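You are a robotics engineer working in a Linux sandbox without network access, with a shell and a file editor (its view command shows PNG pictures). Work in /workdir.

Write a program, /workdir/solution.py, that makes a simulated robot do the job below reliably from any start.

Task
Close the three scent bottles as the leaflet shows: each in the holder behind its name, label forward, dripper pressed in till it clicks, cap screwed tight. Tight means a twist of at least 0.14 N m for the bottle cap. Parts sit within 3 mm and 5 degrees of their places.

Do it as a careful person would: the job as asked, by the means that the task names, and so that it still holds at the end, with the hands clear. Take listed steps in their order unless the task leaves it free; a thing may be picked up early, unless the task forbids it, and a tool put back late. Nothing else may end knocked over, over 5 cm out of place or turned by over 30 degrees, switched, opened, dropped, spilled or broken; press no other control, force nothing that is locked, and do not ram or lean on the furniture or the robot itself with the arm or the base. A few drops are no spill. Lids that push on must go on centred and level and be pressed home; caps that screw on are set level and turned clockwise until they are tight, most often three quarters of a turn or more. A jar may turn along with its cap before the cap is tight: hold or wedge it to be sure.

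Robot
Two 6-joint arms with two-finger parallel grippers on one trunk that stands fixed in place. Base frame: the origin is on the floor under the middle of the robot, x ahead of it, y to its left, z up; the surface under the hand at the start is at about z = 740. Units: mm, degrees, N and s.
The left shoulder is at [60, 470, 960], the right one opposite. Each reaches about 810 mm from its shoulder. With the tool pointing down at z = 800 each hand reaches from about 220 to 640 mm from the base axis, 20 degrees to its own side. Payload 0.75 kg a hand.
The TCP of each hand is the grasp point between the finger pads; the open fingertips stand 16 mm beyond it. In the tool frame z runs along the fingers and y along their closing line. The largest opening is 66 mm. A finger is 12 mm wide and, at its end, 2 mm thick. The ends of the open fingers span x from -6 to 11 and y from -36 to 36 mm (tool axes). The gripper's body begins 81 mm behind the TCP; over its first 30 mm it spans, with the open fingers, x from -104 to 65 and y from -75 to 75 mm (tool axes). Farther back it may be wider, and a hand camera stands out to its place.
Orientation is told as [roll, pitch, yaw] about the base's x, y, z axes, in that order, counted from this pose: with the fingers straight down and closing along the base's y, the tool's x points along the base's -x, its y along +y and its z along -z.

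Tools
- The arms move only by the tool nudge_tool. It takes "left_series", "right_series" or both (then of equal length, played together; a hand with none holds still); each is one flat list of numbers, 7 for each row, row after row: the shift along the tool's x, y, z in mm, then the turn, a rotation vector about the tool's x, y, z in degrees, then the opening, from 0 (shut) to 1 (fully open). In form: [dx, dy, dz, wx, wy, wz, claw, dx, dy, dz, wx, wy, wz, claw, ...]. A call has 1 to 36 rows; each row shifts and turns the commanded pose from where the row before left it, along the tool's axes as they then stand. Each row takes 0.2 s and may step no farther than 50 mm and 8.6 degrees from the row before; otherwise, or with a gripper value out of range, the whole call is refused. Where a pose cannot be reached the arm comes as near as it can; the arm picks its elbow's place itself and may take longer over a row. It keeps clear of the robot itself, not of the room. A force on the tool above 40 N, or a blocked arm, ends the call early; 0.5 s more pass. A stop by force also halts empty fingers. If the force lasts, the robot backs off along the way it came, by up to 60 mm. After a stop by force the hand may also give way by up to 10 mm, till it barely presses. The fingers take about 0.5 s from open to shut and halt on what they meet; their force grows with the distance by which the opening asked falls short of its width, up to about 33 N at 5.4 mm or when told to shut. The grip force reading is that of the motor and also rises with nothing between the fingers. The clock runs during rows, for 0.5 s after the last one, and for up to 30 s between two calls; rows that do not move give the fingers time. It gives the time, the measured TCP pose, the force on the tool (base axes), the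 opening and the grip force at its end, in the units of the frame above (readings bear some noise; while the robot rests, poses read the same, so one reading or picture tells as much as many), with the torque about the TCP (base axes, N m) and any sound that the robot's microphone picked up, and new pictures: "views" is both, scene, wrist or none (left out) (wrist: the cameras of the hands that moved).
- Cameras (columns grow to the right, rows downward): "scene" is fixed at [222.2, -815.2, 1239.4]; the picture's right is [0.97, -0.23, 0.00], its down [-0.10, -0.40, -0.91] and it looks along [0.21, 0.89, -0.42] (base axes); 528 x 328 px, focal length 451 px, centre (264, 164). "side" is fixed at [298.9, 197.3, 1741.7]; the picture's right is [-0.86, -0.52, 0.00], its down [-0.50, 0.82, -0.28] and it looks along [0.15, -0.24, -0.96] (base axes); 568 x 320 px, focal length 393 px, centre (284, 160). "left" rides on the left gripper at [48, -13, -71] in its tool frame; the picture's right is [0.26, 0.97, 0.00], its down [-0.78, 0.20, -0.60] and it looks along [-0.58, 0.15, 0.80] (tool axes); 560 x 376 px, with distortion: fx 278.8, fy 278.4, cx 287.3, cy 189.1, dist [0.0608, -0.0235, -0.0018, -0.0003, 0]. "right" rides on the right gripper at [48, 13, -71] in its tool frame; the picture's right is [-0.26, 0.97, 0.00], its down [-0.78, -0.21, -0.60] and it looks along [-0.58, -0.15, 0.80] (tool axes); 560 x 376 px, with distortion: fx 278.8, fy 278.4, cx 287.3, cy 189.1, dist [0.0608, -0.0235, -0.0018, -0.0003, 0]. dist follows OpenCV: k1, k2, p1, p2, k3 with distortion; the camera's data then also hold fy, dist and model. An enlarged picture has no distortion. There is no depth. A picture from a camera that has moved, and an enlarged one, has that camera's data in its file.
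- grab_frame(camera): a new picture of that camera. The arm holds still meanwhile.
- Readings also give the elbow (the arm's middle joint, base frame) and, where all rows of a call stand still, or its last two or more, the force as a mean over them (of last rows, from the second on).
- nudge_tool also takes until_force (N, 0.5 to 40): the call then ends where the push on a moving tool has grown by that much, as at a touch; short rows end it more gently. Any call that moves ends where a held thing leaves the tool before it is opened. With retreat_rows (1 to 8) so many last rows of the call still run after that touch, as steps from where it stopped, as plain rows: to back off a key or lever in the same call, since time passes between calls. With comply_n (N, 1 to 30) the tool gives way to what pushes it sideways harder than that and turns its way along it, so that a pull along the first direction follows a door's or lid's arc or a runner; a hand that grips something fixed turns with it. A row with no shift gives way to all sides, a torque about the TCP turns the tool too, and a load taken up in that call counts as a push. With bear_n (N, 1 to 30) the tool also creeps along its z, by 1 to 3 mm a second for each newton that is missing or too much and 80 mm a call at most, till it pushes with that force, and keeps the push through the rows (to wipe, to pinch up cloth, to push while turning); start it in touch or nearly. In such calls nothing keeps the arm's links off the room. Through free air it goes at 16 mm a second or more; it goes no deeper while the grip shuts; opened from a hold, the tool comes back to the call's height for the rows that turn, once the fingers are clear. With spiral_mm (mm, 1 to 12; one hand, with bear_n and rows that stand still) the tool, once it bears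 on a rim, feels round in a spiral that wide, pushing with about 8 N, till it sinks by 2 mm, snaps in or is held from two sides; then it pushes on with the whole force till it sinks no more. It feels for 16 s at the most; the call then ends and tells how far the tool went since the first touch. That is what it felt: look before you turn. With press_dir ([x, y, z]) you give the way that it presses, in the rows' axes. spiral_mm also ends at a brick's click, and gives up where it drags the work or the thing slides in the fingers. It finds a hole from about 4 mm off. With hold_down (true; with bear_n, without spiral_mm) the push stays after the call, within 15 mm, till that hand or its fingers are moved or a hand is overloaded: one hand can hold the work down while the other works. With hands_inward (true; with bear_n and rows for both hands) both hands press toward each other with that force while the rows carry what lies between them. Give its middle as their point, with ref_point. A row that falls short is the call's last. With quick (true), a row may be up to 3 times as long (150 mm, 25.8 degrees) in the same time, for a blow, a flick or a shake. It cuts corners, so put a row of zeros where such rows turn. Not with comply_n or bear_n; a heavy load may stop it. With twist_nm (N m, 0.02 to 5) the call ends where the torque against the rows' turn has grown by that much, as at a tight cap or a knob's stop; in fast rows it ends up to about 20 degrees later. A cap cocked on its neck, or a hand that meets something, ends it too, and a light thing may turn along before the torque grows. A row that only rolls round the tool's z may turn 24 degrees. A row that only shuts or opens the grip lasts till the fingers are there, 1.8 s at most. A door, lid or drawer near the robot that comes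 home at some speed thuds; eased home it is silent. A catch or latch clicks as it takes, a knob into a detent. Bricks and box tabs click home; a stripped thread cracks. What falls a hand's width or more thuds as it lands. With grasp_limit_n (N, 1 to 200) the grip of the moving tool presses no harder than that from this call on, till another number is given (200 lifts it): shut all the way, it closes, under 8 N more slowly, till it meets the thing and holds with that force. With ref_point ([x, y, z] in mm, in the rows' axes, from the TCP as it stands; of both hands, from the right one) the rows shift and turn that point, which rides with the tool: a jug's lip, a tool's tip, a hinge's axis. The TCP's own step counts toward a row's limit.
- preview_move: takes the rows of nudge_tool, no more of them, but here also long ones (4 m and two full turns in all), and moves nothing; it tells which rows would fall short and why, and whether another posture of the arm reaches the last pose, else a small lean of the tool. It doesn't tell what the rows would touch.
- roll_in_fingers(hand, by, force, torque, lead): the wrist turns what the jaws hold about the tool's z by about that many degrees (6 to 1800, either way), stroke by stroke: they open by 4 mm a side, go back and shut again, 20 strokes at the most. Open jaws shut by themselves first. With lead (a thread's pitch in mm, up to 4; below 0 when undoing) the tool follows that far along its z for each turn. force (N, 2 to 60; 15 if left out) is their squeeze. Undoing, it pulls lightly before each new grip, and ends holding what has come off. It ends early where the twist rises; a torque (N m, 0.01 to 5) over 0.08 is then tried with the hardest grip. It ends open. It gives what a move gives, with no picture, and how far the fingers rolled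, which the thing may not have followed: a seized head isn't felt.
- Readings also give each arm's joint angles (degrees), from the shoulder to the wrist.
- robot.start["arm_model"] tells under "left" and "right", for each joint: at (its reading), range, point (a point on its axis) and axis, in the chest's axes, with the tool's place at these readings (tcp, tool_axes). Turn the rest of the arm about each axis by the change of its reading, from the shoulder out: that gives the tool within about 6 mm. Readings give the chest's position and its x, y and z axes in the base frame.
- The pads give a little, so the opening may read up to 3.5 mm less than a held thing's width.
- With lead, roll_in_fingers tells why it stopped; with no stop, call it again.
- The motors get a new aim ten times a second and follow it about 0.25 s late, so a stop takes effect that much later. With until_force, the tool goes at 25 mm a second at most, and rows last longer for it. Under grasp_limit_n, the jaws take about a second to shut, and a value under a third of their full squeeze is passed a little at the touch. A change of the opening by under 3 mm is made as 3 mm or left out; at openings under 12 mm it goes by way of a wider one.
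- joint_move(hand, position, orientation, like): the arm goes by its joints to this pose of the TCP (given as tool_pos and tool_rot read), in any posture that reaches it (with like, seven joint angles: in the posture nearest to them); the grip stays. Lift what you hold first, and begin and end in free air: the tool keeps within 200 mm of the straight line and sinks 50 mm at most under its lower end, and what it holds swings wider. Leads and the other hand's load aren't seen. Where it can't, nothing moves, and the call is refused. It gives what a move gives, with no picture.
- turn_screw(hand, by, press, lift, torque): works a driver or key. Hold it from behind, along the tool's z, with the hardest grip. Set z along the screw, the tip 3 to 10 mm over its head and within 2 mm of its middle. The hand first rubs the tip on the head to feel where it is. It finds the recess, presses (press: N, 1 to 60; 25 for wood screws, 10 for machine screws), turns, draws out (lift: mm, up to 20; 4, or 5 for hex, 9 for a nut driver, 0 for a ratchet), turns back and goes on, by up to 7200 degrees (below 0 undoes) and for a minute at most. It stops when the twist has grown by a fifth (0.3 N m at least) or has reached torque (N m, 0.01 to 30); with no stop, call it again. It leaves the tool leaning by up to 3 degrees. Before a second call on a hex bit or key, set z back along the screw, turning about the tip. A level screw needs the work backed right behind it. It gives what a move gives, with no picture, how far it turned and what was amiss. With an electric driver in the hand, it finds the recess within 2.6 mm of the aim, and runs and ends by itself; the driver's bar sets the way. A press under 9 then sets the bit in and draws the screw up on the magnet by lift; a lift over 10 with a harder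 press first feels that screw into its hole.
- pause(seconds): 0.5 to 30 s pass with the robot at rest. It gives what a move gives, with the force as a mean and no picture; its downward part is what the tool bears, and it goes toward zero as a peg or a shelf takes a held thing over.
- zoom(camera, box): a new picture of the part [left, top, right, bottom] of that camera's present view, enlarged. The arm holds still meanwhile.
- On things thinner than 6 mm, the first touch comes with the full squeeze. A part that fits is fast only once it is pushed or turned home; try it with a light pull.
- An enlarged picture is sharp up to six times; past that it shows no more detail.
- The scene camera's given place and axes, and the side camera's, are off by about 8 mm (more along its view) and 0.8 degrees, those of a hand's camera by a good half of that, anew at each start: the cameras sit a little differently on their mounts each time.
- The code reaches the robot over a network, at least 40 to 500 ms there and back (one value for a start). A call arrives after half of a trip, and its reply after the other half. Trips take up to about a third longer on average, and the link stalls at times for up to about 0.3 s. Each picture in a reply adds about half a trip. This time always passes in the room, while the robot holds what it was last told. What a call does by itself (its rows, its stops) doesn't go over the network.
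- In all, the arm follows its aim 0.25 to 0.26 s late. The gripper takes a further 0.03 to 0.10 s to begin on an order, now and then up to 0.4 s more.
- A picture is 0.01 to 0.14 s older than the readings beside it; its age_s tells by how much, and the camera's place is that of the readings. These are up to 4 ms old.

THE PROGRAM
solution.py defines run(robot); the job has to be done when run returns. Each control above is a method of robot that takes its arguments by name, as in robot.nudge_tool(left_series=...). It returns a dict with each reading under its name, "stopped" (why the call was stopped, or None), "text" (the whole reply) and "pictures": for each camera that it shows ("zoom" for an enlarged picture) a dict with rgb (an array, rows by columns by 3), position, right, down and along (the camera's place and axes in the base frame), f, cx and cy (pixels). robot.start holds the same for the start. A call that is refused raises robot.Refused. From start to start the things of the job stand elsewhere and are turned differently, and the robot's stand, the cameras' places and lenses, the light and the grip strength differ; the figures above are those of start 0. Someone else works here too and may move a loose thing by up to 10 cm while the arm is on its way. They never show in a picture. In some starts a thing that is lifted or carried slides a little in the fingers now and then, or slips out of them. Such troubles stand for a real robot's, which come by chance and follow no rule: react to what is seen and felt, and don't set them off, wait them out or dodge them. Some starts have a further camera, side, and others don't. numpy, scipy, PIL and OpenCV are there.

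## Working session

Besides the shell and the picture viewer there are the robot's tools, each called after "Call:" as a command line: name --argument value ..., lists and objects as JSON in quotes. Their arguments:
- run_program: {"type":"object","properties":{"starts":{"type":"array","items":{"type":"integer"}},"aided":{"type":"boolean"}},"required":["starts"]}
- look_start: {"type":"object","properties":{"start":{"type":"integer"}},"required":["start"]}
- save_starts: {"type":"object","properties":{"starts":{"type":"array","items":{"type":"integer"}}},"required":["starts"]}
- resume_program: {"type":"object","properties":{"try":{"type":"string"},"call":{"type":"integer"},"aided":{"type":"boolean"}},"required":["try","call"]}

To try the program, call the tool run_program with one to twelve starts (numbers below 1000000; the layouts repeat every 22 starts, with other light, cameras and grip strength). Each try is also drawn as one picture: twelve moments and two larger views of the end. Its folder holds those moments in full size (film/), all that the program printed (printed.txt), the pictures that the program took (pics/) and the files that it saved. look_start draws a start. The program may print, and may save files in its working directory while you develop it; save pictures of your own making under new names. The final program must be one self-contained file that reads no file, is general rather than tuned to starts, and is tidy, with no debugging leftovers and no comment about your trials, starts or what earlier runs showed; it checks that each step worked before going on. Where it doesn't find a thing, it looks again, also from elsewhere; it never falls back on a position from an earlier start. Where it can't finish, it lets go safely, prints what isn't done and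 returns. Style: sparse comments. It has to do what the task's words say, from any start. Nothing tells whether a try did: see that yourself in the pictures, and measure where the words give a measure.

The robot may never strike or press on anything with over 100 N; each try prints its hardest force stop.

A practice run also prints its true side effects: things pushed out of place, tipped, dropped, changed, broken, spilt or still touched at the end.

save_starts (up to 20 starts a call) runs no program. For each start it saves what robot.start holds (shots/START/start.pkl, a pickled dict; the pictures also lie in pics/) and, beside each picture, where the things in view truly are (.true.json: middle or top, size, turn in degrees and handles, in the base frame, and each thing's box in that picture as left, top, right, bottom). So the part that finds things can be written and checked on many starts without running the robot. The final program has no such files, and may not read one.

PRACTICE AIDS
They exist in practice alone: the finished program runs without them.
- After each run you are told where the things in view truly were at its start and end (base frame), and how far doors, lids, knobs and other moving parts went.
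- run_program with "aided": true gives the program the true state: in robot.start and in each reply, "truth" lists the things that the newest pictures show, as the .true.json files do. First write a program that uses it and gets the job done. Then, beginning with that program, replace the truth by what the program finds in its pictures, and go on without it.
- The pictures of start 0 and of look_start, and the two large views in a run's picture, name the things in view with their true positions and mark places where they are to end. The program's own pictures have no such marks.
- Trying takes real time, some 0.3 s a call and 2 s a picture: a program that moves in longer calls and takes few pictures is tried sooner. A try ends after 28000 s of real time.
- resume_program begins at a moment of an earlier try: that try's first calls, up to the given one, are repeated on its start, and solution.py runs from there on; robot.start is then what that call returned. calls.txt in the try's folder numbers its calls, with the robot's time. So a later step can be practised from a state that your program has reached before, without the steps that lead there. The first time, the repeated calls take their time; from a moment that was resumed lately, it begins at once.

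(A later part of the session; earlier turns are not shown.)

```bash
cd /workdir && cat src/e_calib.py src/e_find.py src/f_cell.py
```

```text
# ---------------------------------------------------------------- calibration on the holder

def plane_grid(x, y, z, step):
    X, Y = np.meshgrid(np.arange(x[0], x[1], step), np.arange(y[0], y[1], step), indexing="ij")
    return np.stack([X, Y, np.full(X.shape, float(z))], -1)


def tag_masks(image):
    r, g, b = np.moveaxis(image / (image.sum(-1, keepdims=True) + 30), -1, 0)
    return [(g - r > 0.04) & (g - b > 0.04), (b - r > 0.08) & (b - g > 0.01), (r - g > 0.2) & (g - b < 0.09)]


def spot_holder(view, orders, x=(350, 700), y=(-330, 280), yaws=range(-20, 21, 4)):
    """Search for the row of three name tags. Returns score, colour order, pose and apparent scale."""
    grid = plane_grid(x, y, TABLE + HOLDER_HEIGHT, 2.0)
    masks = [mask.astype(np.float32) for mask in tag_masks(sample(view.image, view.project(grid)))]
    dx, dy = np.meshgrid(np.arange(-20, 21) * 2.0, np.arange(-24, 25) * 2.0, indexing="ij")
    best = (0.0, None, None, 1.0)
    for yaw, scale in itertools.product(yaws, (0.9, 1.0, 1.1)):
        R = turn(UP * yaw)
        across, along = np.abs(dx * R[0, 0] + dy * R[1, 0]) / scale, np.abs(dx * R[0, 1] + dy * R[1, 1]) / scale
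        inside, near = (across < 11) & (along < 33), (across < 18) & (along < 40)
        kernel = (np.where(inside, 1, -1.0 * near) / inside.sum()).astype(np.float32)
        fits = [np.clip(cv2.filter2D(mask, -1, kernel, borderType=cv2.BORDER_CONSTANT), -0.2, 1) for mask in masks]
        pitch = np.round(R[:2, 1] * POCKET_PITCH * scale / 2).astype(int)
        for order in orders:
            score = sum(np.roll(fits[scent], pitch * (slot - 1), (0, 1)) for slot, scent in enumerate(order))
            if score.max() > best[0]:
                tag = grid[np.unravel_index(score.argmax(), score.shape)]
                best = (float(score.max()), order, Pose(R, tag + R @ vec(TAG_AHEAD, 0, -HOLDER_HEIGHT)), scale)
    return best


def fit_fingers(views):
    """Where the open fingertips are in the camera's own axes, from pictures with changing background."""
    arm, opening = views[0].arm, views[0].opening
    view = View(arm.first_picture, arm.mount)
    view.image = np.mean([v.image for v in views], 0)
    share = np.linspace(0.12, 0.88, 12)[:, None]
    lines = [(edge + vec(0, opening / 2, 0)) * vec(1, side, 1) for side in (-1, 1) for edge in FINGER_EDGES]
    points = np.vstack([a + share * (b - a) for a, b in lines])
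    ahead = points + np.repeat([unit(b - a) for a, b in lines], len(share), 0)
    inside = np.repeat([vec(2, side * (opening / 2 + 2), 0) for side in (-1, 1)], 3 * len(share), 0)

    def outward():
        normal = unit(view.project(ahead) - view.project(points))[:, ::-1] * vec(1, -1)
        return normal * np.sign(((view.project(points) - view.project(inside)) * normal).sum(1))[:, None]

    def place(x):
        view.pose = Pose(turn(x[:3]) @ arm.mount.R, arm.mount.p + x[3:])

    grey = cv2.GaussianBlur(np.log(view.image[..., 0] + 20), (0, 0), 1.5)
    shifts = box(np.arange(-20, 21, 1.5), np.arange(-14, 15, 1.0), np.arange(-22, 23, 1.5))
    uv, normal = view.project(points[::2] - shifts[:, None]), outward()[::2]
    contrast = np.minimum(sample(grey, uv + 3 * normal) - sample(grey, uv - 3 * normal), 0.6).mean(1)
    x = np.r_[0, 0, 0, shifts[contrast.argmax()]]
    for reach in (6, 4, 3, 2):
        place(x)
        uv, normal = view.project(points), outward()
        offset, clear = find_edges(view, uv, normal, np.tile(DARK, (len(uv), 1)), reach)

        def residual(x):
            place(x)
            return np.r_[(((view.project(points) - uv) * normal).sum(1) - offset) * clear, 1.5 * x[:3]]

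        x = least_squares(residual, x, loss="soft_l1", f_scale=0.3).x
    place(x)
    tips = np.array([[3.5, -opening / 2, 16], [3.5, opening / 2, 16]])
    return tips, view.pose.inv()(tips), view.pose


def guess_camera(view, holder, order):
    """A first guess of a camera's pose from the name tags in its picture, or None."""
    x, y = holder.pose.p[:2]
    score, _, seen, scale = spot_holder(view, [order], (x - 140, x + 70), (y - 200, y + 200),
                                        holder.pose.yaw + np.arange(-9, 10, 3))
    if score < 0.9:
        return None
    top, local = UP * HOLDER_HEIGHT, seen.inv() @ view.pose
    return holder.pose @ Pose(local.R, top + (local.p - top) / scale)


def locate_camera(wide, close, pose, mount, holder):
    """The camera's pose in the holder's axes, from a wide and an enlarged picture; None if it is unclear."""
    for view, reaches in ((wide, (6, 5, 4)), (wide, (3, 2, 1.5)), (close, (2, 1.5, 1, 0.7))):
        view.pose, view.slack = pose, vec(5, 5, 5, 20, 20, 20)
        view.screens = [(pose @ mount.inv())(part) for part in finger_parts(view.opening)]
        adjust([view], [holder], reaches)
        pose = view.pose
    return holder.pose.inv() @ pose if holder.match > 0.55 and holder.seen > 110 else None


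def calibrate(arms, sights, fingers, holder):
    """Fit both arms' errors, and the holder's place, to camera poses measured against the holder."""
    n = len(ERROR_SLACK)
    centre = UP * HOLDER_HEIGHT
    torques = [view.arm.weight_torques(view.q) for view, _ in sights]

    def residual(x):
        placed = standing(x[0], x[1], TABLE, x[2]).inv()
        out = []
        for k, arm in enumerate(arms):
            arm.set_error(x[3 + k * n:3 + (k + 1) * n])
            tips, measured, _ = fingers[arm.side]
            out += [arm.error / ERROR_SLACK, (arm.camera.inv()(tips) - measured).ravel() / 0.2]
        for (view, measured), torque in zip(sights, torques):
            camera = placed @ view.arm.forward(view.q, torque) @ view.arm.camera
            out += [(camera.inv()(centre) - measured.inv()(centre)) / 0.4, turn_of(camera.R @ measured.R.T) / 0.12]
        return np.concatenate(out)

    x = np.r_[holder.pose.p[:2], holder.pose.yaw, np.concatenate([arm.error for arm in arms])]
    scale, weights = np.r_[5, 5, 1, ERROR_SLACK, ERROR_SLACK], np.ones(len(residual(x)))
    for soft in (1e3, 1e3, 12, 6, 4, 3, 3, 3):
        now = residual(x)
        weights[-6 * len(sights):] = 1 / np.sqrt(1 + (now[-6 * len(sights):] / soft) ** 2)
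        slopes = np.array([(residual(x + 0.01 * step) - now) / 0.01 for step in np.diag(scale)])
        x = x - scale * np.linalg.lstsq((slopes * weights).T, now * weights, rcond=None)[0]
    misses = residual(x)[-6 * len(sights):].reshape(-1, 6)
    holder.pose = standing(x[0], x[1], TABLE, x[2])
    return np.sqrt((misses ** 2).mean(1))



# ---------------------------------------------------------------- finding the parts

LABEL_HUES = vec(49, 23, -130)


class Sighting:
    """A wide view, with its colours taken relative to the table's."""

    def __init__(self, view, holder):
        self.view = view
        self.clear = (~view.mask(view.screens, 3)).astype(np.float32)
        y = holder.pose.p[1]
        table = plane_grid((260, 660), (y - 300, y + 300), TABLE, 6)
        logs = np.log(view.image + 8)
        samples, shown = self.pick(logs, table)
        tone = logs - np.median(samples[shown] if shown.any() else logs.reshape(-1, 3), 0)
        light, cool, green = tone.mean(-1), tone[..., 2] - tone[..., 0], tone[..., 1] - tone[..., 0]
        self.tones = np.dstack([light, cool, green])
        wood = ramp(np.abs(cool), 0.26, 0.16) * ramp(np.abs(green), 0.14, 0.09) * ramp(light, -1.0, -0.8)
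        self.classes = {
            "bottle": ramp(light, -0.25, -0.5) * ramp(green, -0.08, -0.2),
            "cap": ramp(light, -0.45, -0.75) * ramp(cool, -0.15, 0.05) * ramp(green, 0.7, 0.5),
            "dripper": ramp(light, -0.6, -0.35) * ramp(cool, 0.15, 0.3) * ramp(cool, 1.1, 0.85),
            "table": np.maximum(wood, ramp(cool, 0.95, 1.15) * ramp(light, -0.5, -0.3))}

    def pick(self, image, points, clear=None):
        """The picture's values at some points, and which of them it shows."""
        uv = self.view.project(points)
        shown = (sample(self.clear if clear is None else clear, uv) > 0.9) & (self.view.depth(points) > 20)
        return sample(image, uv), shown


def agreement(sightings, kind, points):
    """The share of the pictures that show a kind's colour at the points."""
    votes, count = 0.0, 0.3
    for sighting in sightings:
        values, shown = sighting.pick(sighting.classes[kind], points)
        weight = shown * np.minimum(1, (380 / norm(points - sighting.view.pose.p)) ** 2)
        votes, count = votes + values * weight, count + weight
    return votes / count


def hot_spots(sightings, kind, heights, radius, x, y):
    """Places where the pictures agree on a patch of a kind's colour, the clearest first."""
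    step = 3.0
    maps = [agreement(sightings, kind, plane_grid(x, y, TABLE + height, step)) for height in heights]
    share = np.prod(maps, 0) ** (1 / len(maps))
    score = ndimage.gaussian_filter(share, 0.3 * radius / step) - 0.8 * ndimage.gaussian_filter(share, 2 * radius / step)
    peaks = np.argwhere((score == ndimage.maximum_filter(score, int(2.4 * radius / step))) & (score > 0.2))
    return [vec(x[0], y[0]) + step * peak for peak in sorted(peaks, key=lambda peak: -score[tuple(peak)])]


def fit_part(part, sightings, slack, blockers, reaches):
    """Fit a part to the nearest pictures that show it."""
    views = [s.view for s in sightings if s.pick(s.clear, part.centre[None])[1][0]]
    views = sorted(views, key=lambda view: norm(view.pose.p - part.centre))[:6]
    poses = [view.pose for view in views]
    for view in views:
        view.slack = vec(0, 0, 0, 1, 1, 1)
    part.loosen(slack)
    adjust(views, [part], reaches, blockers)
    for view, pose in zip(views, poses):
        view.pose, view.slack = pose, np.zeros(6)


def read_label(bottle, sightings, blockers):
    """Add what the pictures show of the four faces, and turn the bottle's axes so that the label is on the -x one.

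    While no label has been seen, the least seen face takes its place."""
    white = box((-20,), (-9, -3, 3, 9), (43.5, 47.7, 52))
    coloured = box((-20,), (-12, -10, 10, 12), (31, 35, 61, 65))
    for sighting in sightings:
        view = sighting.view
        nearer = [s for b in blockers if view.depth(b.centre) < view.depth(bottle.centre) for s in b.solids()]
        clear = sighting.clear * ~view.mask(nearer, 1)
        for face in range(4):
            pose = bottle.pose @ standing(0, 0, 0, 90 * face)
            ray = view.pose.p - pose(white.mean(0))
            facing = unit(ray) @ -pose.R[:, 0]
            (middle, a), (bands, b) = (sighting.pick(sighting.tones, pose(p), clear) for p in (white, coloured))
            if facing > 0.2 and min(a.mean(), b.mean()) > 0.4:
                whiteness = (ramp(middle[a, 0], -0.8, -0.4) * ramp(middle[a, 1], -0.1, 0.2)).mean()
                weight = a.mean() * min(1.0, facing * view.focal[0] / norm(ray)) ** 2
                bottle.faces[face] += weight * np.r_[1, whiteness, np.median(bands[b, 1:], 0)]
    seen, whiteness = bottle.faces[:, 0], bottle.faces[:, 1]
    misses = np.abs(wrap(heading_of(bottle.faces[:, 2:])[:, None] - LABEL_HUES))
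    labelled = whiteness / (seen + 0.04) * ramp(misses.min(1), 45, 25)
    face = labelled.argmax() if labelled.max() > 0.45 else (seen - whiteness).argmin()
    note("label", labelled, seen, bottle.faces[face, 2:] / max(seen[face], 1e-6))
    bottle.pose, bottle.faces = bottle.pose @ standing(0, 0, 0, 90 * face), np.roll(bottle.faces, -face, 0)
    bottle.scent = int(misses[face].argmin()) if labelled.max() > 0.45 else None
    bottle.shape = bottle_shape(bottle.scent)


def find_parts(kind, count, sightings, x, y, known):
    """The best matches of a kind that stand on the table, apart from the known things."""
    heights, radius = {"bottle": ((15, 50, 85), 17), "cap": ((8, 22), 14), "dripper": ((15,), 9)}[kind]
    spots = [spot for spot in hot_spots(sightings, kind, heights, radius, x, y)
             if not any(body.covers(spot, radius / 2) for body in known)]
    guesses = [Part(kind, standing(*spot)) for spot in spots[:count + 4]]
    found = []
    for guess in guesses:
        blockers = known + found + (guesses[len(found) + 1:count] if kind == "bottle" else [])
        part = guess
        for _ in range(2):
            tried = [Part(kind, standing(*part.pose.p[:2], TABLE, yaw)) for yaw in ((0, 30, 60) if kind == "bottle" else (0,))]
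            for part in tried:
                fit_part(part, sightings, (0, 0, 15 * (kind == "bottle"), 8, 8, 1), blockers, radius * vec(0.6, 0.4, 0.25, 0.2))
            part = max(tried, key=lambda part: part.match)
            if norm(part.pose.p - guess.pose.p) < 4:
                break
        fit_part(part, sightings, (0, 0, 5 * (kind == "bottle"), 3, 3, 1.5), blockers, (2, 1.5))
        part.match *= ramp(agreement(sightings, kind, part.pose(np.outer(heights, UP))).mean(), 0.2, 0.5)
        found.append(part)
    best = []
    for part in sorted(found, key=lambda part: -part.match):
        if len(best) < count and part.match > 0.45 and not any(b.covers(part.pose.p, radius / 2) for b in known + best):
            best.append(part)
    note(kind, *[f"{p.pose.p[:2].round()}{p.match:.2f}" + "!" * (p not in best) for p in found])
    return best


class Relief:
    """Heights of everything that stands about, on a grid."""
    STEP, X, Y = 4.0, (100, 900), (-800, 800)
    BASE_FRONT, BASE_TOP = 205.0, 840.0

    def __init__(self, sightings, known):
        """The ground is raised wherever no picture shows the table through it, known things aside."""
        grid = plane_grid(self.X, self.Y, TABLE, 2 * self.STEP)
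        points = grid[:, :, None] + np.arange(0, 260, 12.0)[:, None] * UP
        solids = [solid for body in known for solid in body.solids()]
        votes = []
        for sighting in sightings:
            values, shown = sighting.pick(sighting.classes["table"], points, sighting.clear * ~sighting.view.mask(solids, 4))
            votes.append((values, shown & (norm(points - sighting.view.pose.p) < 700)))
        bare = sum((values * shown)[..., 0] for values, shown in votes) > 0.5 * sum(shown[..., 0] for _, shown in votes) - 0.01
        far_edge = ndimage.binary_opening(bare, np.ones((7, 7))) | (grid[..., 0] < 640)
        table, count = 0.0, 0.0
        for sighting, (values, shown) in zip(sightings, votes):
            eye = sighting.view.pose.p
            ends = eye + (points - eye) * ((eye[2] - TABLE) / np.maximum(eye[2] - points[..., 2:], 1))
            i, j = np.moveaxis(self.cells(ends) // 2, -1, 0)
            table, count = table + values * shown * far_edge[i, j], count + shown
        filled = np.cumprod((table < 0.2 * count + 0.01)[..., 1:], -1).sum(-1) * (count[..., 1] > 0)
        filled = ndimage.grey_opening(filled * (grid[..., 0] > self.BASE_FRONT + 40), 3)
        heights = np.where(grid[..., 0] < self.BASE_FRONT, self.BASE_TOP, TABLE + 12.0 * (filled + (filled > 0)))
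        self.heights = np.kron(heights, np.ones((2, 2)))

    def cells(self, points):
        index = np.round((points[..., :2] - vec(self.X[0], self.Y[0])) / self.STEP).astype(int)
        return np.clip(index, 0, (vec(np.ptp(self.X), np.ptp(self.Y)) / self.STEP).astype(int) - 1)


# ---------------------------------------------------------------- the work place

CALIBRATION_VIEWS = ((0, 8, 935), (25, 25, 920), (-20, 38, 905), (-45, 30, 910), (-45, 8, 950), (-70, 33, 910),
                     (-90, 25, 925), (-105, 10, 960))
SURVEY_VIEWS = ((590, 300, 940, -105, 20), (470, 330, 1010, -90, 0), (330, 110, 1040, 0, -10), (330, 290, 1030, -60, 0))
FURTHER_VIEWS = ((300, 400, 1000, 0, -10), (480, 150, 960, -60, -5), (330, -20, 980, -40, -15))
KINDS = ("bottle", "dripper", "cap")


class Cell:
    """The arms, and what is known of the things on the table."""

    def __init__(self, robot):
        self.robot = robot
        self.arms = [Arm(robot, "left"), Arm(robot, "right")]
        self.holder, self.order, self.relief, self.parts = None, None, None, []

    def park(self, arm):
        pose = Pose(tool_axes(-20 * arm.sign, 5), (340, 420 * arm.sign, 990))
        if norm(arm.pose.p - pose.p) > 40:
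            arm.travel(pose)

    def travel(self, arm, target):
        self.park(self.arms[arm is self.arms[0]])
        arm.travel(target)

    def aimed(self, arm, target, heading, tilt, height, through=(0, 0, 22)):
        """The reachable tool pose at this height that comes nearest to showing the target behind a point of the tool."""
        R = tool_axes(heading, tilt)
        sight = R @ unit(through - arm.camera.p)
        camera = R @ arm.camera.p + UP * height
        p = target + sight * (camera[2] - target[2]) / sight[2] - R @ arm.camera.p
        return arm.pulled_in(Pose(R, p), 575)

    def placed(self, kind, slot):
        return next((part for part in self.parts if part.kind == kind and part.slot == slot), None)

    def seat(self, kind, slot):
        """Where a part comes to rest at a pocket."""
        if kind == "bottle":
            return self.holder.pose @ standing(0, (1 - slot) * POCKET_PITCH, POCKET_FLOOR)
        return standing(*self.placed("bottle", slot).pose(UP * (DRIPPER_HOME if kind == "dripper" else CAP_LOOSE)))

    def others(self, *left_out, slot=None):
        """The known things, but for some parts and what is at one pocket."""
        return [self.holder] + [part for part in self.parts if part not in left_out and (slot is None or part.slot != slot)]

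    def find_holder(self):
        orders = list(itertools.permutations(range(3)))
        found = [spot_holder(View(picture), orders) for picture in self.robot.start["pictures"].values()]
        for arm, y in itertools.product(self.arms, (40, 160, -60)):
            if max(f[0] for f in found) > 1.6:
                break
            self.travel(arm, Pose(tool_axes(-10 * arm.sign, 15), (370, y * arm.sign, 990)))
            found.append(spot_holder(arm.snap(), orders))
        score, self.order, pose, _ = max(found, key=lambda f: f[0])
        if score < 1.2:
            raise Trouble("the holder was not found")
        self.holder = Body(holder_shape(self.order), pose)

    def sight_holder(self, arm):
        """Look at the holder from many sides. Returns the fingers' fit and the views with their measured poses."""
        target = self.holder.pose(vec(-20, 0, HOLDER_HEIGHT))
        arm.set_opening(MAX_OPENING)
        views, pairs = [], []
        for heading, tilt, height in CALIBRATION_VIEWS:
            pose = self.aimed(arm, target, heading * arm.sign, tilt, height)
            if np.isfinite(arm.strain(pose.p, pose.R)):
                self.travel(arm, pose)
                wide = arm.snap()
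                views.append(wide)
                guess = guess_camera(wide, self.holder, self.order)
                if guess:
                    pairs.append((wide, arm.snap((wide.pose @ guess.inv())(self.holder.surroundings(6))), guess))
        fingers = fit_fingers(views)
        sights = [(close, locate_camera(wide, close, guess, fingers[2], self.holder)) for wide, close, guess in pairs]
        sights = [(view, pose) for view, pose in sights if pose]
        if len(sights) < 4:
            raise Trouble(f"the {arm.side} camera did not see the holder well enough")
        return fingers, sights

    def calibrate(self):
        fingers, sights = {}, []
        for arm in self.arms:
            fingers[arm.side], found = self.sight_holder(arm)
            sights += found
        misses = calibrate(self.arms, sights, fingers, self.holder)
        note("calibration", misses.round(1), self.holder.pose.p, self.holder.pose.yaw)
        if np.median(misses) > 4:
            raise Trouble("the arms could not be calibrated on the holder")

    def look_round(self, stations):
        sightings = []
        for arm in sorted(self.arms, key=lambda arm: abs(arm.pose.p[1])):
            for x, y, z, heading, tilt in stations:
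                pose = Pose(tool_axes(heading * arm.sign, tilt), (x, self.holder.pose.p[1] + y * arm.sign, z))
                self.travel(arm, arm.pulled_in(pose, 575))
                arm.set_opening(MAX_OPENING)
                sightings.append(Sighting(arm.snap(), self.holder))
        return sightings

    def survey(self):
        """Find all loose parts and the heights of everything else, from more places if some part is missing."""
        sightings, y = [], self.holder.pose.p[1]
        for stations in (SURVEY_VIEWS, FURTHER_VIEWS):
            sightings += self.look_round(stations)
            self.parts = [part for part in self.parts if part.slot is not None]
            for kind in KINDS:
                wanted = 3 - sum(part.kind == kind for part in self.parts)
                if wanted:
                    self.parts += find_parts(kind, wanted, sightings, (225, 730), (y - 440, y + 440), self.others())
            if len(self.parts) == 3 * len(KINDS):
                break
        for part in self.parts:
            if part.kind == "bottle" and part.slot is None:
                read_label(part, sightings, self.others(part))
        self.relief = Relief(sightings, self.others())
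        keep(sightings)
```

```bash
cd /workdir && cat src/g_plan.py src/h_work.py
```

```text
# ---------------------------------------------------------------- planning

# The fingertips' lower corner goes this high on a part and this far short of its axis.
Grip = namedtuple("Grip", "height short opening width")
GRIPS = {"bottle": Grip(82.5, 2.0, 44, 20.5), "dripper": Grip(13.0, 2.5, 38, 18.9), "cap": Grip(9.0, 1.0, 46, 28.5)}
CORNER = vec(8.5, 0, 16)
HEADINGS, TILTS = np.arange(0, 360, 5.0), np.arange(15, 61, 5.0)
REGRIP_COST = 3.0

# A part is taken with the tool at a heading and tilt, and brought to a goal: at a pocket, or on the table if slot is None.
Move = namedtuple("Move", "cost part arm heading tilt goal slot")


def grasp_at(place, heading, tilt, grip):
    R = tool_axes(heading, tilt)
    return place + UP * grip.height - grip.short * np.cross(R[..., 1], UP) - R @ CORNER, R


class Obstacles:
    """Ceilings over everything that stands about, one for each safety margin."""
    MARGINS, COSTS = (4, 8, 14, 22), vec(0, 0.3, 1.2, 5, np.inf)

    def __init__(self, relief, bodies):
        self.cells = relief.cells
        heights = np.where(relief.heights > TABLE, relief.heights, 0).astype(np.float32)
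        for solid in (solid for body in bodies for solid in body.solids()):
            patch = np.zeros(heights.shape, np.float32)
            cv2.fillConvexPoly(patch, cv2.convexHull(self.cells(solid)[:, ::-1].astype(np.int32)), float(solid[:, 2].max()))
            heights = np.maximum(heights, patch)
        discs = [cv2.getStructuringElement(cv2.MORPH_ELLIPSE, (2 * round(m / relief.STEP) + 1,) * 2) for m in self.MARGINS]
        self.ceilings = np.dstack([cv2.dilate(heights, disc) + margin for disc, margin in zip(discs, self.MARGINS)])

    def lift_needed(self, points):
        """For each margin, by how much each set of points would have to rise to keep it."""
        i, j = np.moveaxis(self.cells(points), -1, 0)
        return (self.ceilings[i, j] - points[..., 2:]).max(-2)

    def cost(self, points):
        return self.COSTS[(self.lift_needed(points) > 0).sum(-1)]


def grasp_costs(arms, obstacles, pose, grip):
    """The cost of each grasp of a standing part: by arm, tilt, and heading counted from the part's yaw."""
    tilt, heading = np.meshgrid(TILTS, HEADINGS + pose.yaw, indexing="ij")
    p, R = grasp_at(pose.p, heading, tilt, grip)
    costs = np.array([np.maximum(arm.strain(p, R), arm.strain(p + 30 * UP, R)) for arm in arms]) + ((tilt - 25) / 22) ** 2
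    able = np.isfinite(costs).any(0)
    if able.any():
        points = hand_points(grip.opening) @ np.swapaxes(R[able], 1, 2) + p[able][:, None]
        low = points[:, -len(HAND_BODY):, 2].min(1) < TABLE + 15
        costs[:, able] += np.where(low, np.inf, obstacles.cost(points))
    return costs


def cheapest(costs):
    return np.unravel_index(costs.argmin(), costs.shape)


class Planner:
    """Finds the next move for one kind of part: straight to a pocket, or to a free spot for a better grip."""

    def __init__(self, cell, kind):
        self.cell, self.kind, self.spots = cell, kind, None

    def costs(self, pose, bodies):
        return grasp_costs(self.cell.arms, Obstacles(self.cell.relief, bodies), pose, GRIPS[self.kind])

    def free_spots(self):
        """Spots on the table, each with its grasp costs by the part's yaw and the costs of turning a part there."""
        if self.spots is None:
            obstacles = Obstacles(self.cell.relief, self.cell.others())
            footprint = SHAPES[self.kind].points * vec(1.4, 1.4, 0)
            turned = np.add.outer(*[np.arange(len(HEADINGS))] * 2) % len(HEADINGS)
            self.spots = []
            for place in plane_grid((310, 640), self.cell.holder.pose.p[1] + vec(-210, 211), TABLE, 35).reshape(-1, 3):
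                if obstacles.cost(place + footprint) == 0:
                    plain = grasp_costs(self.cell.arms, obstacles, standing(*place), GRIPS[self.kind]).astype(np.float32)
                    costs = np.moveaxis(plain[..., turned], 2, 0)
                    self.spots.append((place, costs, (plain + costs).min((1, 2, 3))[turned[-np.arange(len(HEADINGS))]]))
        return self.spots

    def plan(self, part, slot):
        seat = self.cell.seat(self.kind, slot)
        start = self.costs(part.pose, self.cell.others(part))
        end = self.costs(seat, self.cell.others(part, slot=slot))
        way = end.argmin(2)
        if self.kind != "bottle":
            end = end.min(2, keepdims=True)
        a, t, g = cheapest(start + end)
        goal = seat if self.kind == "bottle" else standing(*seat.p, HEADINGS[way[a, t]] - HEADINGS[g])
        best = (np.inf if part.doubtful else (start + end).min(), (a, t, g), goal, slot)
        for place, costs, turning in self.free_spots() if best[0] > REGRIP_COST + 1 else ():
            onward = (costs + end).min((1, 2, 3))
            onward = np.minimum(onward, (turning + onward).min(1) + REGRIP_COST)
            total = (start + costs).min((1, 2, 3)) + onward + REGRIP_COST
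            total += 0.002 * (norm(place - part.pose.p) + norm(place - seat.p))
            if total.min() < best[0]:
                k = total.argmin()
                best = (total[k], cheapest(start + costs[k]), standing(*place, HEADINGS[k]), None)
        cost, (a, t, g), goal, slot = best
        return Move(cost, part, self.cell.arms[a], part.pose.yaw + HEADINGS[g], TILTS[t], goal, slot)

    def next_move(self):
        cell = self.cell
        loose = [part for part in cell.parts if part.kind == self.kind and part.slot is None]
        slots = [slot for slot in range(3) if not cell.placed(self.kind, slot)]
        moves = {(part, slot): self.plan(part, slot) for part in loose for slot in slots if part.scent in (None, cell.order[slot])}
        shares = [[moves[pair] for pair in zip(loose, order) if pair in moves] for order in itertools.permutations(slots)]
        share = min(shares, key=lambda share: sum(min(move.cost, 100) - 200 for move in share))
        move = min(share, key=lambda move: move.cost, default=None)
        if move is None or not np.isfinite(move.cost):
            raise Trouble(f"no {self.kind} was found within reach")
        return move


def carry_way(arm, obstacles, start, goal, turning, opening):
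    """Poses of the held part from above its start to above a goal, as low as what lies between allows."""
    hold = arm.grasp.inv()
    load = np.vstack([hold(hand_points(opening)), arm.held.shape.points[::3]])
    low = max(start.p[2], goal.p[2])
    along = np.linspace(0, 1, 31)
    R = turn(np.outer(start.yaw + turning * along, UP))
    middle = (start.p + goal.p) * vec(0.5, 0.5, 0) + UP * low
    ways = []
    for via in middle + box(*[np.arange(-140, 141, 35)] * 2, (0,)):
        corners = np.array([np.r_[start.p[:2], low], via, np.r_[goal.p[:2], low]])
        lengths = np.r_[0, np.cumsum(norm(np.diff(corners, axis=0)) + 0.01)]
        places = np.array([np.interp(along * lengths[-1], lengths, c) for c in corners.T]).T
        lift = max(obstacles.lift_needed(load @ np.swapaxes(R, 1, 2) + places[:, None])[:, 2].max(), 0)
        strain = arm.strain(places + UP * lift + R @ hold.p, R @ hold.R).max()
        ways.append((lift + 0.2 * lengths[-1] + 10 * min(strain, 50), corners + UP * lift, lengths))
    _, corners, lengths = min(ways, key=lambda way: way[0])
    shares = eased(int(1.5 * max(lengths[-1] / 18, abs(turning) / 6)) + 2)
    return [standing(*[np.interp(s * lengths[-1], lengths, c) for c in corners.T], start.yaw + turning * s) for s in np.r_[0, shares]]


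def stroke_plan(cell, cap):
    """The arm, tilt, first heading and length of the strokes that turn a cap on its bottle."""
    obstacles = Obstacles(cell.relief, cell.others(slot=cap.slot))
    costs = grasp_costs(cell.arms, obstacles, standing(*cap.pose.p), GRIPS["cap"]) + TILTS[:, None] / 30
    plans = []
    for steps in (4, 6, 9, 12, 15, 18):
        worst = np.max([np.roll(costs, k, 2) for k in range(steps + 1)], 0)
        a, t, g = cheapest(worst)
        plans.append((worst.min() + 25 / steps, cell.arms[a], TILTS[t], HEADINGS[g], 5 * steps))
    cost, *plan = min(plans, key=lambda plan: plan[0])
    note("strokes", cost, plan[0].side, *plan[1:])
    if not np.isfinite(cost):
        raise Trouble("the cap is out of reach")
    return plan


# ---------------------------------------------------------------- the job

# How far above its seat a part is clear of what it goes into, and how far above it may rest when it is in.
ENTRY = {"bottle": HOLDER_HEIGHT - POCKET_FLOOR, "dripper": BOTTLE_HEIGHT - DRIPPER_HOME, "cap": 13.5}
RESTING = {"bottle": 3.5, "dripper": 6.0, "cap": 2.5}
NUDGES = ((0, 0), (0, 0), (1.3, 0), (-1.3, 0), (0, 1.3), (0, -1.3))
NOZZLE_GRIP = Grip(19.2, 0.5, 28, 6.0)
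GRIP_FORCE, TIGHT_TWIST = 40, 0.26
BOTTLE_TOP = box((-24, 24), (-24, 24), (58, 130))


class Worker:
    def __init__(self, cell):
        self.cell = cell

    # looking

    def look(self, arm, part, doubt):
        """Measure a part's place afresh; doubt is how far off (mm) it may be."""
        if part.slot is not None and part.kind != "bottle":
            return self.gauge(arm, part, doubt)
        view = arm.snap(part.surroundings(8 + doubt))
        before = part.pose
        part.loosen((0, 0, min(doubt, 4) * (part.kind == "bottle"), doubt, doubt, min(doubt, 1.5)))
        adjust([view], [part], (doubt + 2, doubt / 2 + 1.5, 2, 1.5, 1, 1), self.cell.others(part))
        note("look", part.kind, desc(part.pose), "moved", part.pose.p - before.p, part.match, part.seen)
        shot([view], [part])
        if part.match < 0.45 or part.seen < 20:
            raise Trouble(f"a {part.kind} is not where it was")

    def gauge(self, arm, part, doubt):
        """Measure a dripper or cap together with the bottle that it sits on."""
        bottle = self.cell.placed("bottle", part.slot)
        view = arm.snap(bottle.pose(BOTTLE_TOP))
        part.pose = standing(*bottle.pose(UP * self.height(part)), part.pose.yaw)
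        camera, view.slack = view.pose, vec(0, 0, 0, 2, 2, 1)
        bottle.loosen((0, 0, 2, 0, 0, 0))
        part.loosen((1, 1, 0, 0.2, 0.2, 3))
        adjust([view], [part, bottle], (doubt + 2, 2.5, 1.5, 1, 0.7), self.cell.others(slot=part.slot))
        shot([view], [part, bottle])
        for body in self.cell.parts:
            if body.slot == part.slot:
                body.pose = body.pose.shifted(camera.p - view.pose.p)
        note("gauge", part.kind, self.height(part), desc(part.pose), camera.p - view.pose.p, part.match, part.seen, bottle.match)
        if part.match < 0.4:
            raise Trouble(f"a {part.kind} is not on its bottle")

    def height(self, part):
        return part.pose.p[2] - self.cell.placed("bottle", part.slot).pose.p[2]

    def check_grip(self, arm, bottle=None):
        """Measure how the held part sits in the fingers, and with it the bottle that it goes onto."""
        part = arm.held
        pose = arm.pose @ arm.grasp
        corners = pose(box(*zip(part.shape.points.min(0) - 12, part.shape.points.max(0) + 12)))
        view = arm.snap(corners if bottle is None else np.vstack([corners, bottle.pose(BOTTLE_TOP)]))
        if abs(arm.opening - GRIPS[part.kind].width) > 3.5:
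            raise Trouble(f"a {part.kind} is not in the fingers as it should be")
        part.pose = arm.pose @ arm.grasp
        part.loosen((0.6, 5, 3 * (part.kind == "bottle"), 2, 0.4, 2), arm.grasp.inv()(CORNER), turn(UP * arm.attitude[0]))
        bodies = [part]
        if bottle:
            bottle.loosen((0, 0, 2, 1.5, 1.5, 0.6))
            bodies += [bottle]
        adjust([view], bodies, (5, 3, 2, 1.5, 1, 0.7), self.cell.others(*bodies))
        note("grip", part.kind, desc(part.pose), "slid", part.pose.p - arm.pose(arm.grasp.p), part.match, part.seen, arm.opening, arm.grip, *([bottle.pose.p, bottle.match] if bottle else []))
        shot([view], bodies)
        if part.match < 0.4:
            raise Trouble(f"a {part.kind} has shifted in the fingers")
        arm.grasp = arm.pose.inv() @ part.pose

    def label_agrees(self, move):
        """Read a bottle's label from close by before it goes to a pocket."""
        cell, arm, bottle = self.cell, move.arm, move.part
        cell.travel(arm, cell.aimed(arm, bottle.centre, move.heading, min(move.tilt, 30), TRAVEL_HEIGHT, (20, 0, 16)))
        arm.set_opening(MAX_OPENING)
        self.look(arm, bottle, 6)
        yaw = bottle.pose.yaw
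        read_label(bottle, [Sighting(arm.snap(), cell.holder)], cell.others(bottle))
        same_face = abs(wrap(bottle.pose.yaw - yaw)) < 45
        bottle.doubtful = same_face and bottle.scent is None
        return same_face and bottle.scent == cell.order[move.slot]

    # handling

    def close_in(self, arm, part, heading, tilt, grip):
        """With the open fingers round a part, bring them to the grip's place."""
        for _ in range(3):
            self.look(arm, part, 2)
            p, R = grasp_at(part.pose.p, heading, tilt, grip)
            shift, _ = arm.miss(Pose(R, p), CORNER)
            level, height = (0.8, 0.5) if part.kind == "dripper" else (1.2, 1.0)
            if norm(shift[:2]) > 1.6 * level or abs(shift[2]) > 1.6 * height:
                arm.settle(Pose(R, p), CORNER, level, height, 1.2)
            if norm(shift) < 3:
                break

    def reach(self, arm, part, heading, tilt, grip):
        """Bring the open fingers down round a standing part."""
        def target(above):
            p, R = grasp_at(part.pose.p + UP * above, heading, tilt, grip)
            return Pose(R, p)

        above = part.shape.height - grip.height + 16
        self.cell.travel(arm, target(above))
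        arm.set_opening(grip.opening)
        self.look(arm, part, 6)
        if norm(arm.miss(target(above), CORNER)[0][:2]) > 3:
            arm.move(target(above), 6)
        arm.move(target(1), 6)
        self.close_in(arm, part, heading, tilt, grip)

    def take(self, arm, part):
        arm.set_opening(0, grasp_limit_n=GRIP_FORCE)
        grasp = arm.pose.inv() @ part.pose
        arm.held, arm.grasp = part, grasp.shifted(vec(0, -grasp(UP * GRIPS[part.kind].height)[1], 0))
        self.origin = part.pose
        self.check_grip(arm)
        arm.move(arm.pose.shifted(UP * 20), 6)
        self.check_grip(arm)

    def carry(self, arm, goal):
        part, hold = arm.held, arm.grasp.inv()
        start = standing(*arm.pose(arm.grasp.p), (arm.pose @ arm.grasp).yaw)
        first, last = (wrap(heading_of(np.cross((pose @ hold).R[:, 1], UP)) + 45 * arm.sign) for pose in (start, goal))
        obstacles = Obstacles(self.cell.relief, self.cell.others(part))
        way = [arm.pulled_in(pose @ hold, 599) for pose in carry_way(arm, obstacles, start, goal, last - first, arm.opening)]
        arm.check(arm.follow(arm.line(way[0], 12) + way + arm.line(goal @ hold, 8, way[-1])))

    def release(self, arm, opening, push=2.0):
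        arm.bear(push)
        arm.set_opening(opening)
        arm.held = None

    def set_down(self, arm, goal):
        part = arm.held
        self.carry(arm, goal.shifted(UP * 16))
        self.check_grip(arm)
        if arm.lower(goal @ arm.grasp.inv(), arm.grasp.p, 2.0, -8.0, 1.5) > 7:
            raise Trouble(f"something is in the way of a {part.kind}")
        part.pose = standing(*arm.pose(arm.grasp.p), goal.yaw)
        self.release(arm, GRIPS[part.kind].opening)
        self.look(arm, part, 3)
        part.doubtful = False

    def insert(self, arm, slot, yaw):
        """Bring the held part into its pocket or onto its bottle, till it rests there."""
        part, cell = arm.held, self.cell
        bottle, entry = cell.placed("bottle", slot), ENTRY[part.kind]

        def target(above, nudge=(0, 0)):
            return standing(*(cell.seat(part.kind, slot).p + np.r_[nudge, above]), yaw) @ arm.grasp.inv()

        self.carry(arm, standing(*(cell.seat(part.kind, slot).p + UP * (entry + 16)), yaw))
        for nudge in NUDGES:
            self.check_grip(arm, bottle)
            arm.lower(target(0, nudge), arm.grasp.p, entry, entry + 5)
            self.check_grip(arm, bottle)
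            gap = arm.lower(target(0, nudge), arm.grasp.p, entry, tolerance=0.35 if part.kind == "dripper" else 0.5)
            note("inserted", part.kind, gap)
            if gap < RESTING[part.kind]:
                part.pose, part.slot = standing(*(cell.seat(part.kind, slot).p + UP * gap), yaw), slot
                return
            arm.move(target(entry + 14), 4)
        raise Trouble(f"a {part.kind} would not go in")

    def transfer(self, move):
        arm, part = move.arm, move.part
        note("MOVE", part.kind, desc(part.pose), move.cost, arm.side, wrap(move.heading), move.tilt, desc(move.goal), move.slot)
        if part.kind == "bottle" and move.slot is not None and not self.label_agrees(move):
            return
        self.reach(arm, part, move.heading, move.tilt, GRIPS[part.kind])
        self.take(arm, part)
        if move.slot is None:
            return self.set_down(arm, move.goal)
        arm.clicked = False
        self.insert(arm, move.slot, move.goal.yaw)
        if part.kind == "dripper":
            return self.press(arm, part, (6, 9, 12, 15, 18))
        self.release(arm, GRIPS[part.kind].opening)
        if part.kind == "bottle":
            self.check_seated(arm, part)

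    # making fast

    def check_seated(self, arm, bottle):
        self.look(arm, bottle, 3)
        off = self.cell.seat("bottle", bottle.slot).inv() @ bottle.pose
        note("seated", desc(off))
        if np.abs(off.p).max() > 3 or abs(off.yaw) > 5:
            raise Trouble("a bottle does not sit in its pocket")
        bottle.home = True

    def press(self, arm, dripper, forces):
        """Push the gripped dripper straight down, harder and harder, till it clicks."""
        start, q, sideways = arm.pose, arm.q + arm.lag[1] * vec(0, 1, 0, 0, 0, 0), np.zeros(3)
        for force in forces:
            if arm.clicked or arm.send([q + arm.give(q, sideways - UP * force)], still=1):
                break
            sideways += vec(0.7, 0.7, 0) * arm.miss(start, CORNER)[0]
            note("press", force, -arm.miss(start, CORNER)[0], arm.force, arm.clicked)
        self.release(arm, 44, 6.0)
        arm.move(arm.pose.shifted(UP * 10), 5)
        self.look(arm, dripper, 2)
        dripper.home = arm.clicked and self.height(dripper) < DRIPPER_HOME + 2

    def press_again(self, dripper):
        """Press on the dripper's flange from above, with its nozzle between the fingertips."""
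        obstacles = Obstacles(self.cell.relief, self.cell.others(slot=dripper.slot))
        a, t, g = cheapest(grasp_costs(self.cell.arms, obstacles, standing(*dripper.pose.p), NOZZLE_GRIP))
        arm = self.cell.arms[a]
        self.reach(arm, dripper, HEADINGS[g], TILTS[t], NOZZLE_GRIP)
        arm.set_opening(0, grasp_limit_n=8)
        arm.clicked = False
        self.press(arm, dripper, (6, 9, 12, 15, 18, 21, 23, 25, 27, 29))

    def stroke(self, arm, cap, length, free):
        """Turn the gripped cap clockwise, step by step. Returns the most twist felt beyond that of free running."""
        start, angle, most, twist = arm.pose, 0.0, 0.0, 0.0
        low = self.height(cap) < CAP_TIGHT + 4
        while angle < length - 2 and most < TIGHT_TWIST:
            angles = angle + (15 if not low else 8 if twist < 0.08 else 4) * vec(0.2, 0.4, 0.6, 0.8, 1)
            poses = [start.turned(-UP * a, cap.pose.p).shifted(-UP * THREAD_PITCH * a / 360) for a in angles]
            arm.check(arm.follow(poses, -UP * 3, learn=False))
            angle = angles[-1]
            felt = [torque for at, torque in free if abs(at - angle) <= 15]
            twist = arm.torque[2] - (np.clip(np.median(felt), 0.05, 0.2) if felt else 0.15)
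            most = max(most, twist)
            trace(arm.torque[2])
            if not low:
                free.append((angle, arm.torque[2]))
        note("stroke", self.height(cap), most, traced(), arm.opening, arm.grip, arm.pose(CORNER) - poses[-1](CORNER))
        return most

    def screw(self, cap):
        """Turn a cap stroke by stroke till the twist rises, twice, with the cap down on its bottle."""
        grip = GRIPS["cap"]
        arm, tilt, first, length = stroke_plan(self.cell, cap)
        self.reach(arm, cap, first, tilt, grip)
        free, firm, idle, lowest = [], 0, 0.0, self.height(cap)
        while idle < 450:
            angle = length if self.height(cap) > CAP_TIGHT + 2 else min(length, 45)
            arm.set_opening(0, grasp_limit_n=GRIP_FORCE)
            if abs(arm.opening - grip.width) > 3:
                raise Trouble("the cap is not between the fingers")
            twist = self.stroke(arm, cap, angle, free)
            self.release(arm, grip.opening, 0)
            turned = wrap(arm.attitude[0] - first)
            headings = first + turned * (1 - eased(int(abs(turned) / 6) + 2))
            arm.check(arm.follow([Pose(R, p) for p, R in zip(*grasp_at(cap.pose.p, headings, tilt, grip))]))
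            self.close_in(arm, cap, first, tilt, grip)
            idle, lowest = (0.0, self.height(cap)) if self.height(cap) < lowest - 0.5 else (idle + angle, lowest)
            firm += self.height(cap) < CAP_TIGHT + 3 and twist > (TIGHT_TWIST if idle < 200 else 0.17)
            if firm == 2:
                cap.home = True
                return
        raise Trouble("a cap does not go down on its thread")

    # the whole

    def step(self, kind):
        """Do the next thing for a kind of part."""
        part = next((p for p in self.cell.parts if p.kind == kind and p.slot is not None and not p.home), None)
        if part is None:
            self.transfer(Planner(self.cell, kind).next_move())
        elif kind == "cap":
            self.screw(part)
        elif kind == "dripper":
            self.press_again(part)
        else:
            raise Trouble("todo")

    def let_go(self):
        """Put back whatever is held, open the hands and lift them clear."""
        for arm in self.cell.arms:
            if arm.held and arm.held.slot is None and arm.opening > GRIPS[arm.held.kind].width - 6:
                arm.move(arm.pose.shifted(UP * 15), 5)
                arm.regain_aim()
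                self.set_down(arm, self.origin)
            self.release(arm, max(arm.opening, 44))

    def missing(self, kind):
        return [slot for slot in range(3) if not getattr(self.cell.placed(kind, slot), "home", False)]

    def work(self):
        cell, troubles = self.cell, 0
        for kind in KINDS:
            for _ in range(25):
                if not self.missing(kind):
                    break
                try:
                    checkpoint(self)
                    if cell.relief is None:
                        cell.survey()
                    self.step(kind)
                except Trouble as trouble:
                    note("TROUBLE", trouble)
                    troubles += 1
                    if troubles > 5:
                        raise
                    self.let_go()
                    cell.relief = None


def run(robot):
    cell = Cell(robot)
    worker = Worker(cell)
    try:
        cell.find_holder()
        cell.calibrate()
        worker.work()
    except Trouble as trouble:
        print("Stopped:", trouble)
    for arm in cell.arms:
        cell.park(arm)
    print({kind: worker.missing(kind) for kind in KINDS})
```

```bash
cd /workdir && cat dev/dbg.py dev/full.py dev/res.py dev/r1.py dev/build.py dev/lib.py dev/grip2.py dev/n.sh dev/rec.py; ls runs | head -80; df -h . | tail -1
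```

```text
import pickle, time, traceback
np.set_printoptions(precision=2, suppress=True, linewidth=220)
REC = []
CLOCK = [0.0, 0]
LOG=[]
def note(*a):
    import io;f=io.StringIO();_note(f,*a);open('notes.txt','a').write(f.getvalue())
    if a[0] in('TROUBLE',): print(f.getvalue()[:200],end='')
def _note(f,*a):
    print(f"[{CLOCK[0]:.0f}s #{CLOCK[1]}]", *[round(float(x), 2) if isinstance(x, (float, np.floating)) else x for x in a],file=f)
class Tap:
    def __init__(s, robot):
        s._r = robot; s.start = robot.start; s.Refused = robot.Refused; s.truth = robot.start.get('truth')
    def __getattr__(s, name):
        f = getattr(s._r, name)
        def call(**kw):
            r = f(**kw); CLOCK[1] += 1
            if 'time_s' in r: CLOCK[0] = r['time_s']
            if r.get('truth'): s.truth = r['truth']
            REC.append((name, kw, {k: v for k, v in r.items() if k != 'pictures'}, {c: {k: v for k, v in p.items() if k != 'rgb'} for c, p in (r.get('pictures') or {}).items()}))
            known = ('time_s', 'left_', 'right_', 'chest', 'left joints', 'right joints', 'taken', 'stops so far')
            extra = [l for l in r['text'].split('\n') if not l.startswith(known)]
            if extra and name not in ('zoom', 'grab_frame'): note('TEXT', name, extra)
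            return r
        return call
def save(**kw):
    pickle.dump(dict(rec=REC, **kw), open('log.pkl', 'wb'))
def dump(v, tag=''):
    return dict(tag=tag, side=v.arm.side, q=v.q, opening=v.opening, R=v.pose.R, p=v.pose.p, screens=v.screens,
                pic=dict(rgb=v.rgb, f=v.focal[0], fy=v.focal[1], cx=v.centre[0], cy=v.centre[1], dist=v.dist))
def undump(d):
    v = View(d['pic'], Pose(d['R'], d['p']), screens=d['screens']); v.tag, v.side, v.q, v.opening = d['tag'], d['side'], d['q'], d['opening']
    return v
def things(robot, name):
    out = {}
    for p in robot.start['truth'] if isinstance(robot.start['truth'], list) else []:
        if name in p['name']: out[tuple(p['centre'])] = p
    return list(out.values())
class Pk(pickle.Pickler):
    def persistent_id(s, o):
        if isinstance(o, Tap): return ('robot',)
        if isinstance(o, type) and o.__name__ in globals() and globals()[o.__name__] is o and o.__module__ == Pose.__module__: return ('class', o.__name__)
        for n in ('CAP', 'DRIPPER'):
            if o is globals()[n]: return ('class', n)
    def reducer_override(s, o):
        if type(o).__name__ == 'View':
            return (object.__new__, (type(o),), {k: v for k, v in o.__dict__.items() if k != 'image'})
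        return NotImplemented
def checkpoint(obj):
    Pk(open(f'state{CLOCK[1]}.pkl', 'wb')).dump((CLOCK, obj)); note('CHECKPOINT')
def restore(robot, path):
    class Up(pickle.Unpickler):
        def persistent_load(s, i): return robot if i[0] == 'robot' else globals()[i[1]]
    clock, obj = Up(open(path, 'rb')).load(); CLOCK[:] = clock
    return obj
View.__getattr__ = lambda s, n: s.__dict__.setdefault('image', cv2.GaussianBlur(s.rgb.astype(np.float32), (0, 0), 0.7)) if n == 'image' else object.__getattribute__(s, n)
def overlay(v,bodies,k=1):
    im=cv2.resize(np.ascontiguousarray(v.rgb),None,fx=k,fy=k,interpolation=cv2.INTER_CUBIC)
    for b in bodies:
        f=outline_samples(v,b,v.covers(bodies))
        if f is None: continue
        for u in v.project(f[0]): cv2.circle(im,tuple(np.round(((u+.5)*k-.5)*8).astype(int)),5,(0,255,255),-1,cv2.LINE_AA,3)
    return im
def shot(views,bodies,tag=''):
    ims=[overlay(v,bodies) for v in views]; h=max(i.shape[0] for i in ims)
    cv2.imwrite(f'v{CLOCK[1]:04d}{tag}.jpg',np.hstack([np.pad(i,((0,h-i.shape[0]),(0,0),(0,0))) for i in ims])[...,::-1],[1,90])
def truth(robot,name):
    return [(t['centre'],t['yaw'],t['tilt']) for t in robot.truth or [] if name in t['name']]
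def desc(P): return f'{P.p.round(2)} yaw {P.yaw:.2f} lean {P.R[:2,2].__mul__(57.3).round(2)}'
KEPT=[]
def keep(S): KEPT.append([dump(s.view,'survey') for s in S])
TR=[]
def trace(x,f=None): TR.append(str(int(round(100*x))) if f is None else f'{x[0]:.1f},{x[1]:.1f},{-x[2]:.1f}/{f:.0f}')
def traced():
    t=' '.join(TR);TR.clear();return t
_run=run
def run(robot):
    robot=Tap(robot)
    try: _run(robot)
    except Exception: print(traceback.format_exc()[-900:])
    print('end',CLOCK)
    save(kept=KEPT)
def run(robot):
    robot=Tap(robot);w=restore(robot,STATE)
    for a in w.cell.arms: a.__dict__.setdefault('clicked',False)
    try: BODY(w)
    except Exception: print(traceback.format_exc()[-900:])
    print('end',CLOCK);save(kept=KEPT)
STATE='/workdir/runs/018_start44/state305.pkl'
def BODY(w):
    for i in range(5):
        if w.missing('dripper'): w.step('dripper')
import sys,glob
src=''.join(open(f).read() for f in sorted(glob.glob('/workdir/src/*.py')))
open('/workdir/dev/core.py','w').write(src)
if len(sys.argv)>1:
    extra=''.join(open('/workdir/dev/'+f).read() for f in sys.argv[1:] if f!='final')
    open('/workdir/solution.py','w').write(src+extra)
import sys,pickle,time
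sys.path.insert(0,'/workdir/dev')
exec(open('/workdir/dev/core.py').read()); exec(open('/workdir/dev/dbg.py').read())
from mont import mont
def show(ims,cols,scale=1,out='/tmp/m.png'): cv2.imwrite(out,mont([i[...,::-1] for i in ims],cols,scale))
class Stub: pass
def load(s,run='017'):
    L=pickle.load(open(f'/workdir/runs/{run}_start{s}/log.pkl','rb'))
    c=restore(Stub(),f'/workdir/runs/{run}_start{s}/state81.pkl')
    c.holder.shape=holder_shape(c.order);vs=[undump(d) for d in L['views']]
    for v in vs: v.arm=c.arms[v.side=='right']
    import os
    if os.path.exists(f'/workdir/runs/{run}_start{s}/recal.pkl'):
        E,R,p=pickle.load(open(f'/workdir/runs/{run}_start{s}/recal.pkl','rb'));c.holder.pose=Pose(R,p)
        for a,e in zip(c.arms,E): a.set_error(e)
        for v in vs:
            t=v.arm.forward(v.q);v.pose=t@v.arm.camera;v.screens=[t(x) for x in finger_parts(v.opening)]
    T={(t['name'],tuple(np.round(np.array(t['centre'])/8))):t for t in L['truth']}
    return c,vs,L,list(T.values())
exec(open('/workdir/dev/grip1.py').read())
import collections
def fit(s,it,grasp,v):
    tool=Pose(*it['tool']);p=mkpart(s,tool@grasp);axes=turn(UP*it['heading'])
    p.loosen((0.5,3,1.5*(s['kind']=='bottle'),2,0.4,2),grasp.inv()(CORNER),axes)
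    starts=[p.pose.turned(axes[:,1]*a,tool(CORNER)).shifted(axes@vec(x,0,z)) for a in (0,-6,6,-14,14) for x in (0,-4,4) for z in (0,-4,4,-8,-12)]
    best_fit([v],p,starts,(3,2,1.5,1,0.7))
    return p
mode=sys.argv[1];R=collections.defaultdict(list);rng=np.random.default_rng(0);t0=time.time()
for s in G[int(sys.argv[2])::2]:
    grasp=None
    for k,it in enumerate(s['items'][:6]):
        tool=Pose(*it['tool']);v=mkview(it)
        if grasp is None:
            g=tool.inv()@Pose(*s['first']);grasp=g.shifted(vec(0,-g(UP*GRIPS[s['kind']].height)[1],0))
        p=fit(s,it,grasp,v);new=tool.inv()@p.pose
        ch=(norm(new(grasp.inv()(CORNER))-CORNER),norm(turn_of(new.R@grasp.R.T)))
        e=errs(s,it,p.pose) if it['truth'] else np.zeros(5)
        R[s['kind']].append(np.r_[e,p.match,ch if k else (0,0)])
        if mode=='seq' and (p.match<0.7 or abs(e[3])>2.6 or abs(e[4])>2.5 or k and(ch[0]>1.2 or ch[1]>2.5)): print(s['run'],it['n'],s['kind'],k,'err',e.round(1),round(p.match,2),'change',np.round(ch,1))
        grasp=new
        if mode=='syn' and k==2:
            axes=turn(UP*it['heading']);a,x,z=rng.normal(0,5),rng.normal(0,2.5),rng.uniform(-2,10)
            q=fit(s,it,tool.inv()@p.pose.turned(axes[:,1]*a,tool(CORNER)).shifted(axes@vec(x,0,z)),v)
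            d=norm(q.pose.p-p.pose.p),norm(turn_of(q.pose.R@p.pose.R.T))
            R['syn'+s['kind']].append(d)
            if d[0]>1.2: print(s['run'],it['n'],s['kind'],np.round([a,x,z],1),np.round(d,1),round(p.match,2),round(q.match,2))
            break
for k,v in R.items():
    v=np.array(v);print(k,len(v),'med',np.median(v,0),'p5',np.percentile(v,5,0),'p95',np.percentile(v,95,0))
print(time.time()-t0)
#!/bin/bash
grep -v CHECKPOINT /workdir/runs/$1/notes.txt | awk -F'[#\\]]' -v a=$2 -v b=$3 '$2>=a && $2<=b' | cut -c1-${4:-230}
import pickle,sys,numpy as np
np.set_printoptions(precision=1,suppress=True,linewidth=200)
L=pickle.load(open(f'/workdir/runs/{sys.argv[1]}/log.pkl','rb'));side=sys.argv[4]
for i in range(int(sys.argv[2]),int(sys.argv[3])+1):
    n,kw,r,p=L['rec'][i-1]
    if side+'_tool_pos' not in r: print(i,n);continue
    s=kw.get(side+'_series')
    print(i,n,len(s)//7 if s else '',r[side+'_tool_pos'],r[side+'_tool_rot'],'F',r[side+'_wrist_force'],'T',r[side+'_wrist_torque'],r[side+'_opening'],r[side+'_joint angles'],r.get('heard') or '')
002_start0
003_start0
004_start0
005_start0
006_start0
007_start0
008_start0
009_start0
010_start0
011_start0
012_start0
013_start0
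014_start0
015_start0
016_start0
017_start22
017_start23
017_start24
017_start25
017_start26
017_start27
017_start28
017_start29
017_start30
017_start31
017_start32
017_start33
018_start44
018_start45
019_start44
020_start46
020_start47
020_start48
020_start49
020_start50
020_start51
020_start52
020_start53
020_start54
020_start55
/dev/vda        252G  3.4G   78G   5% /
```

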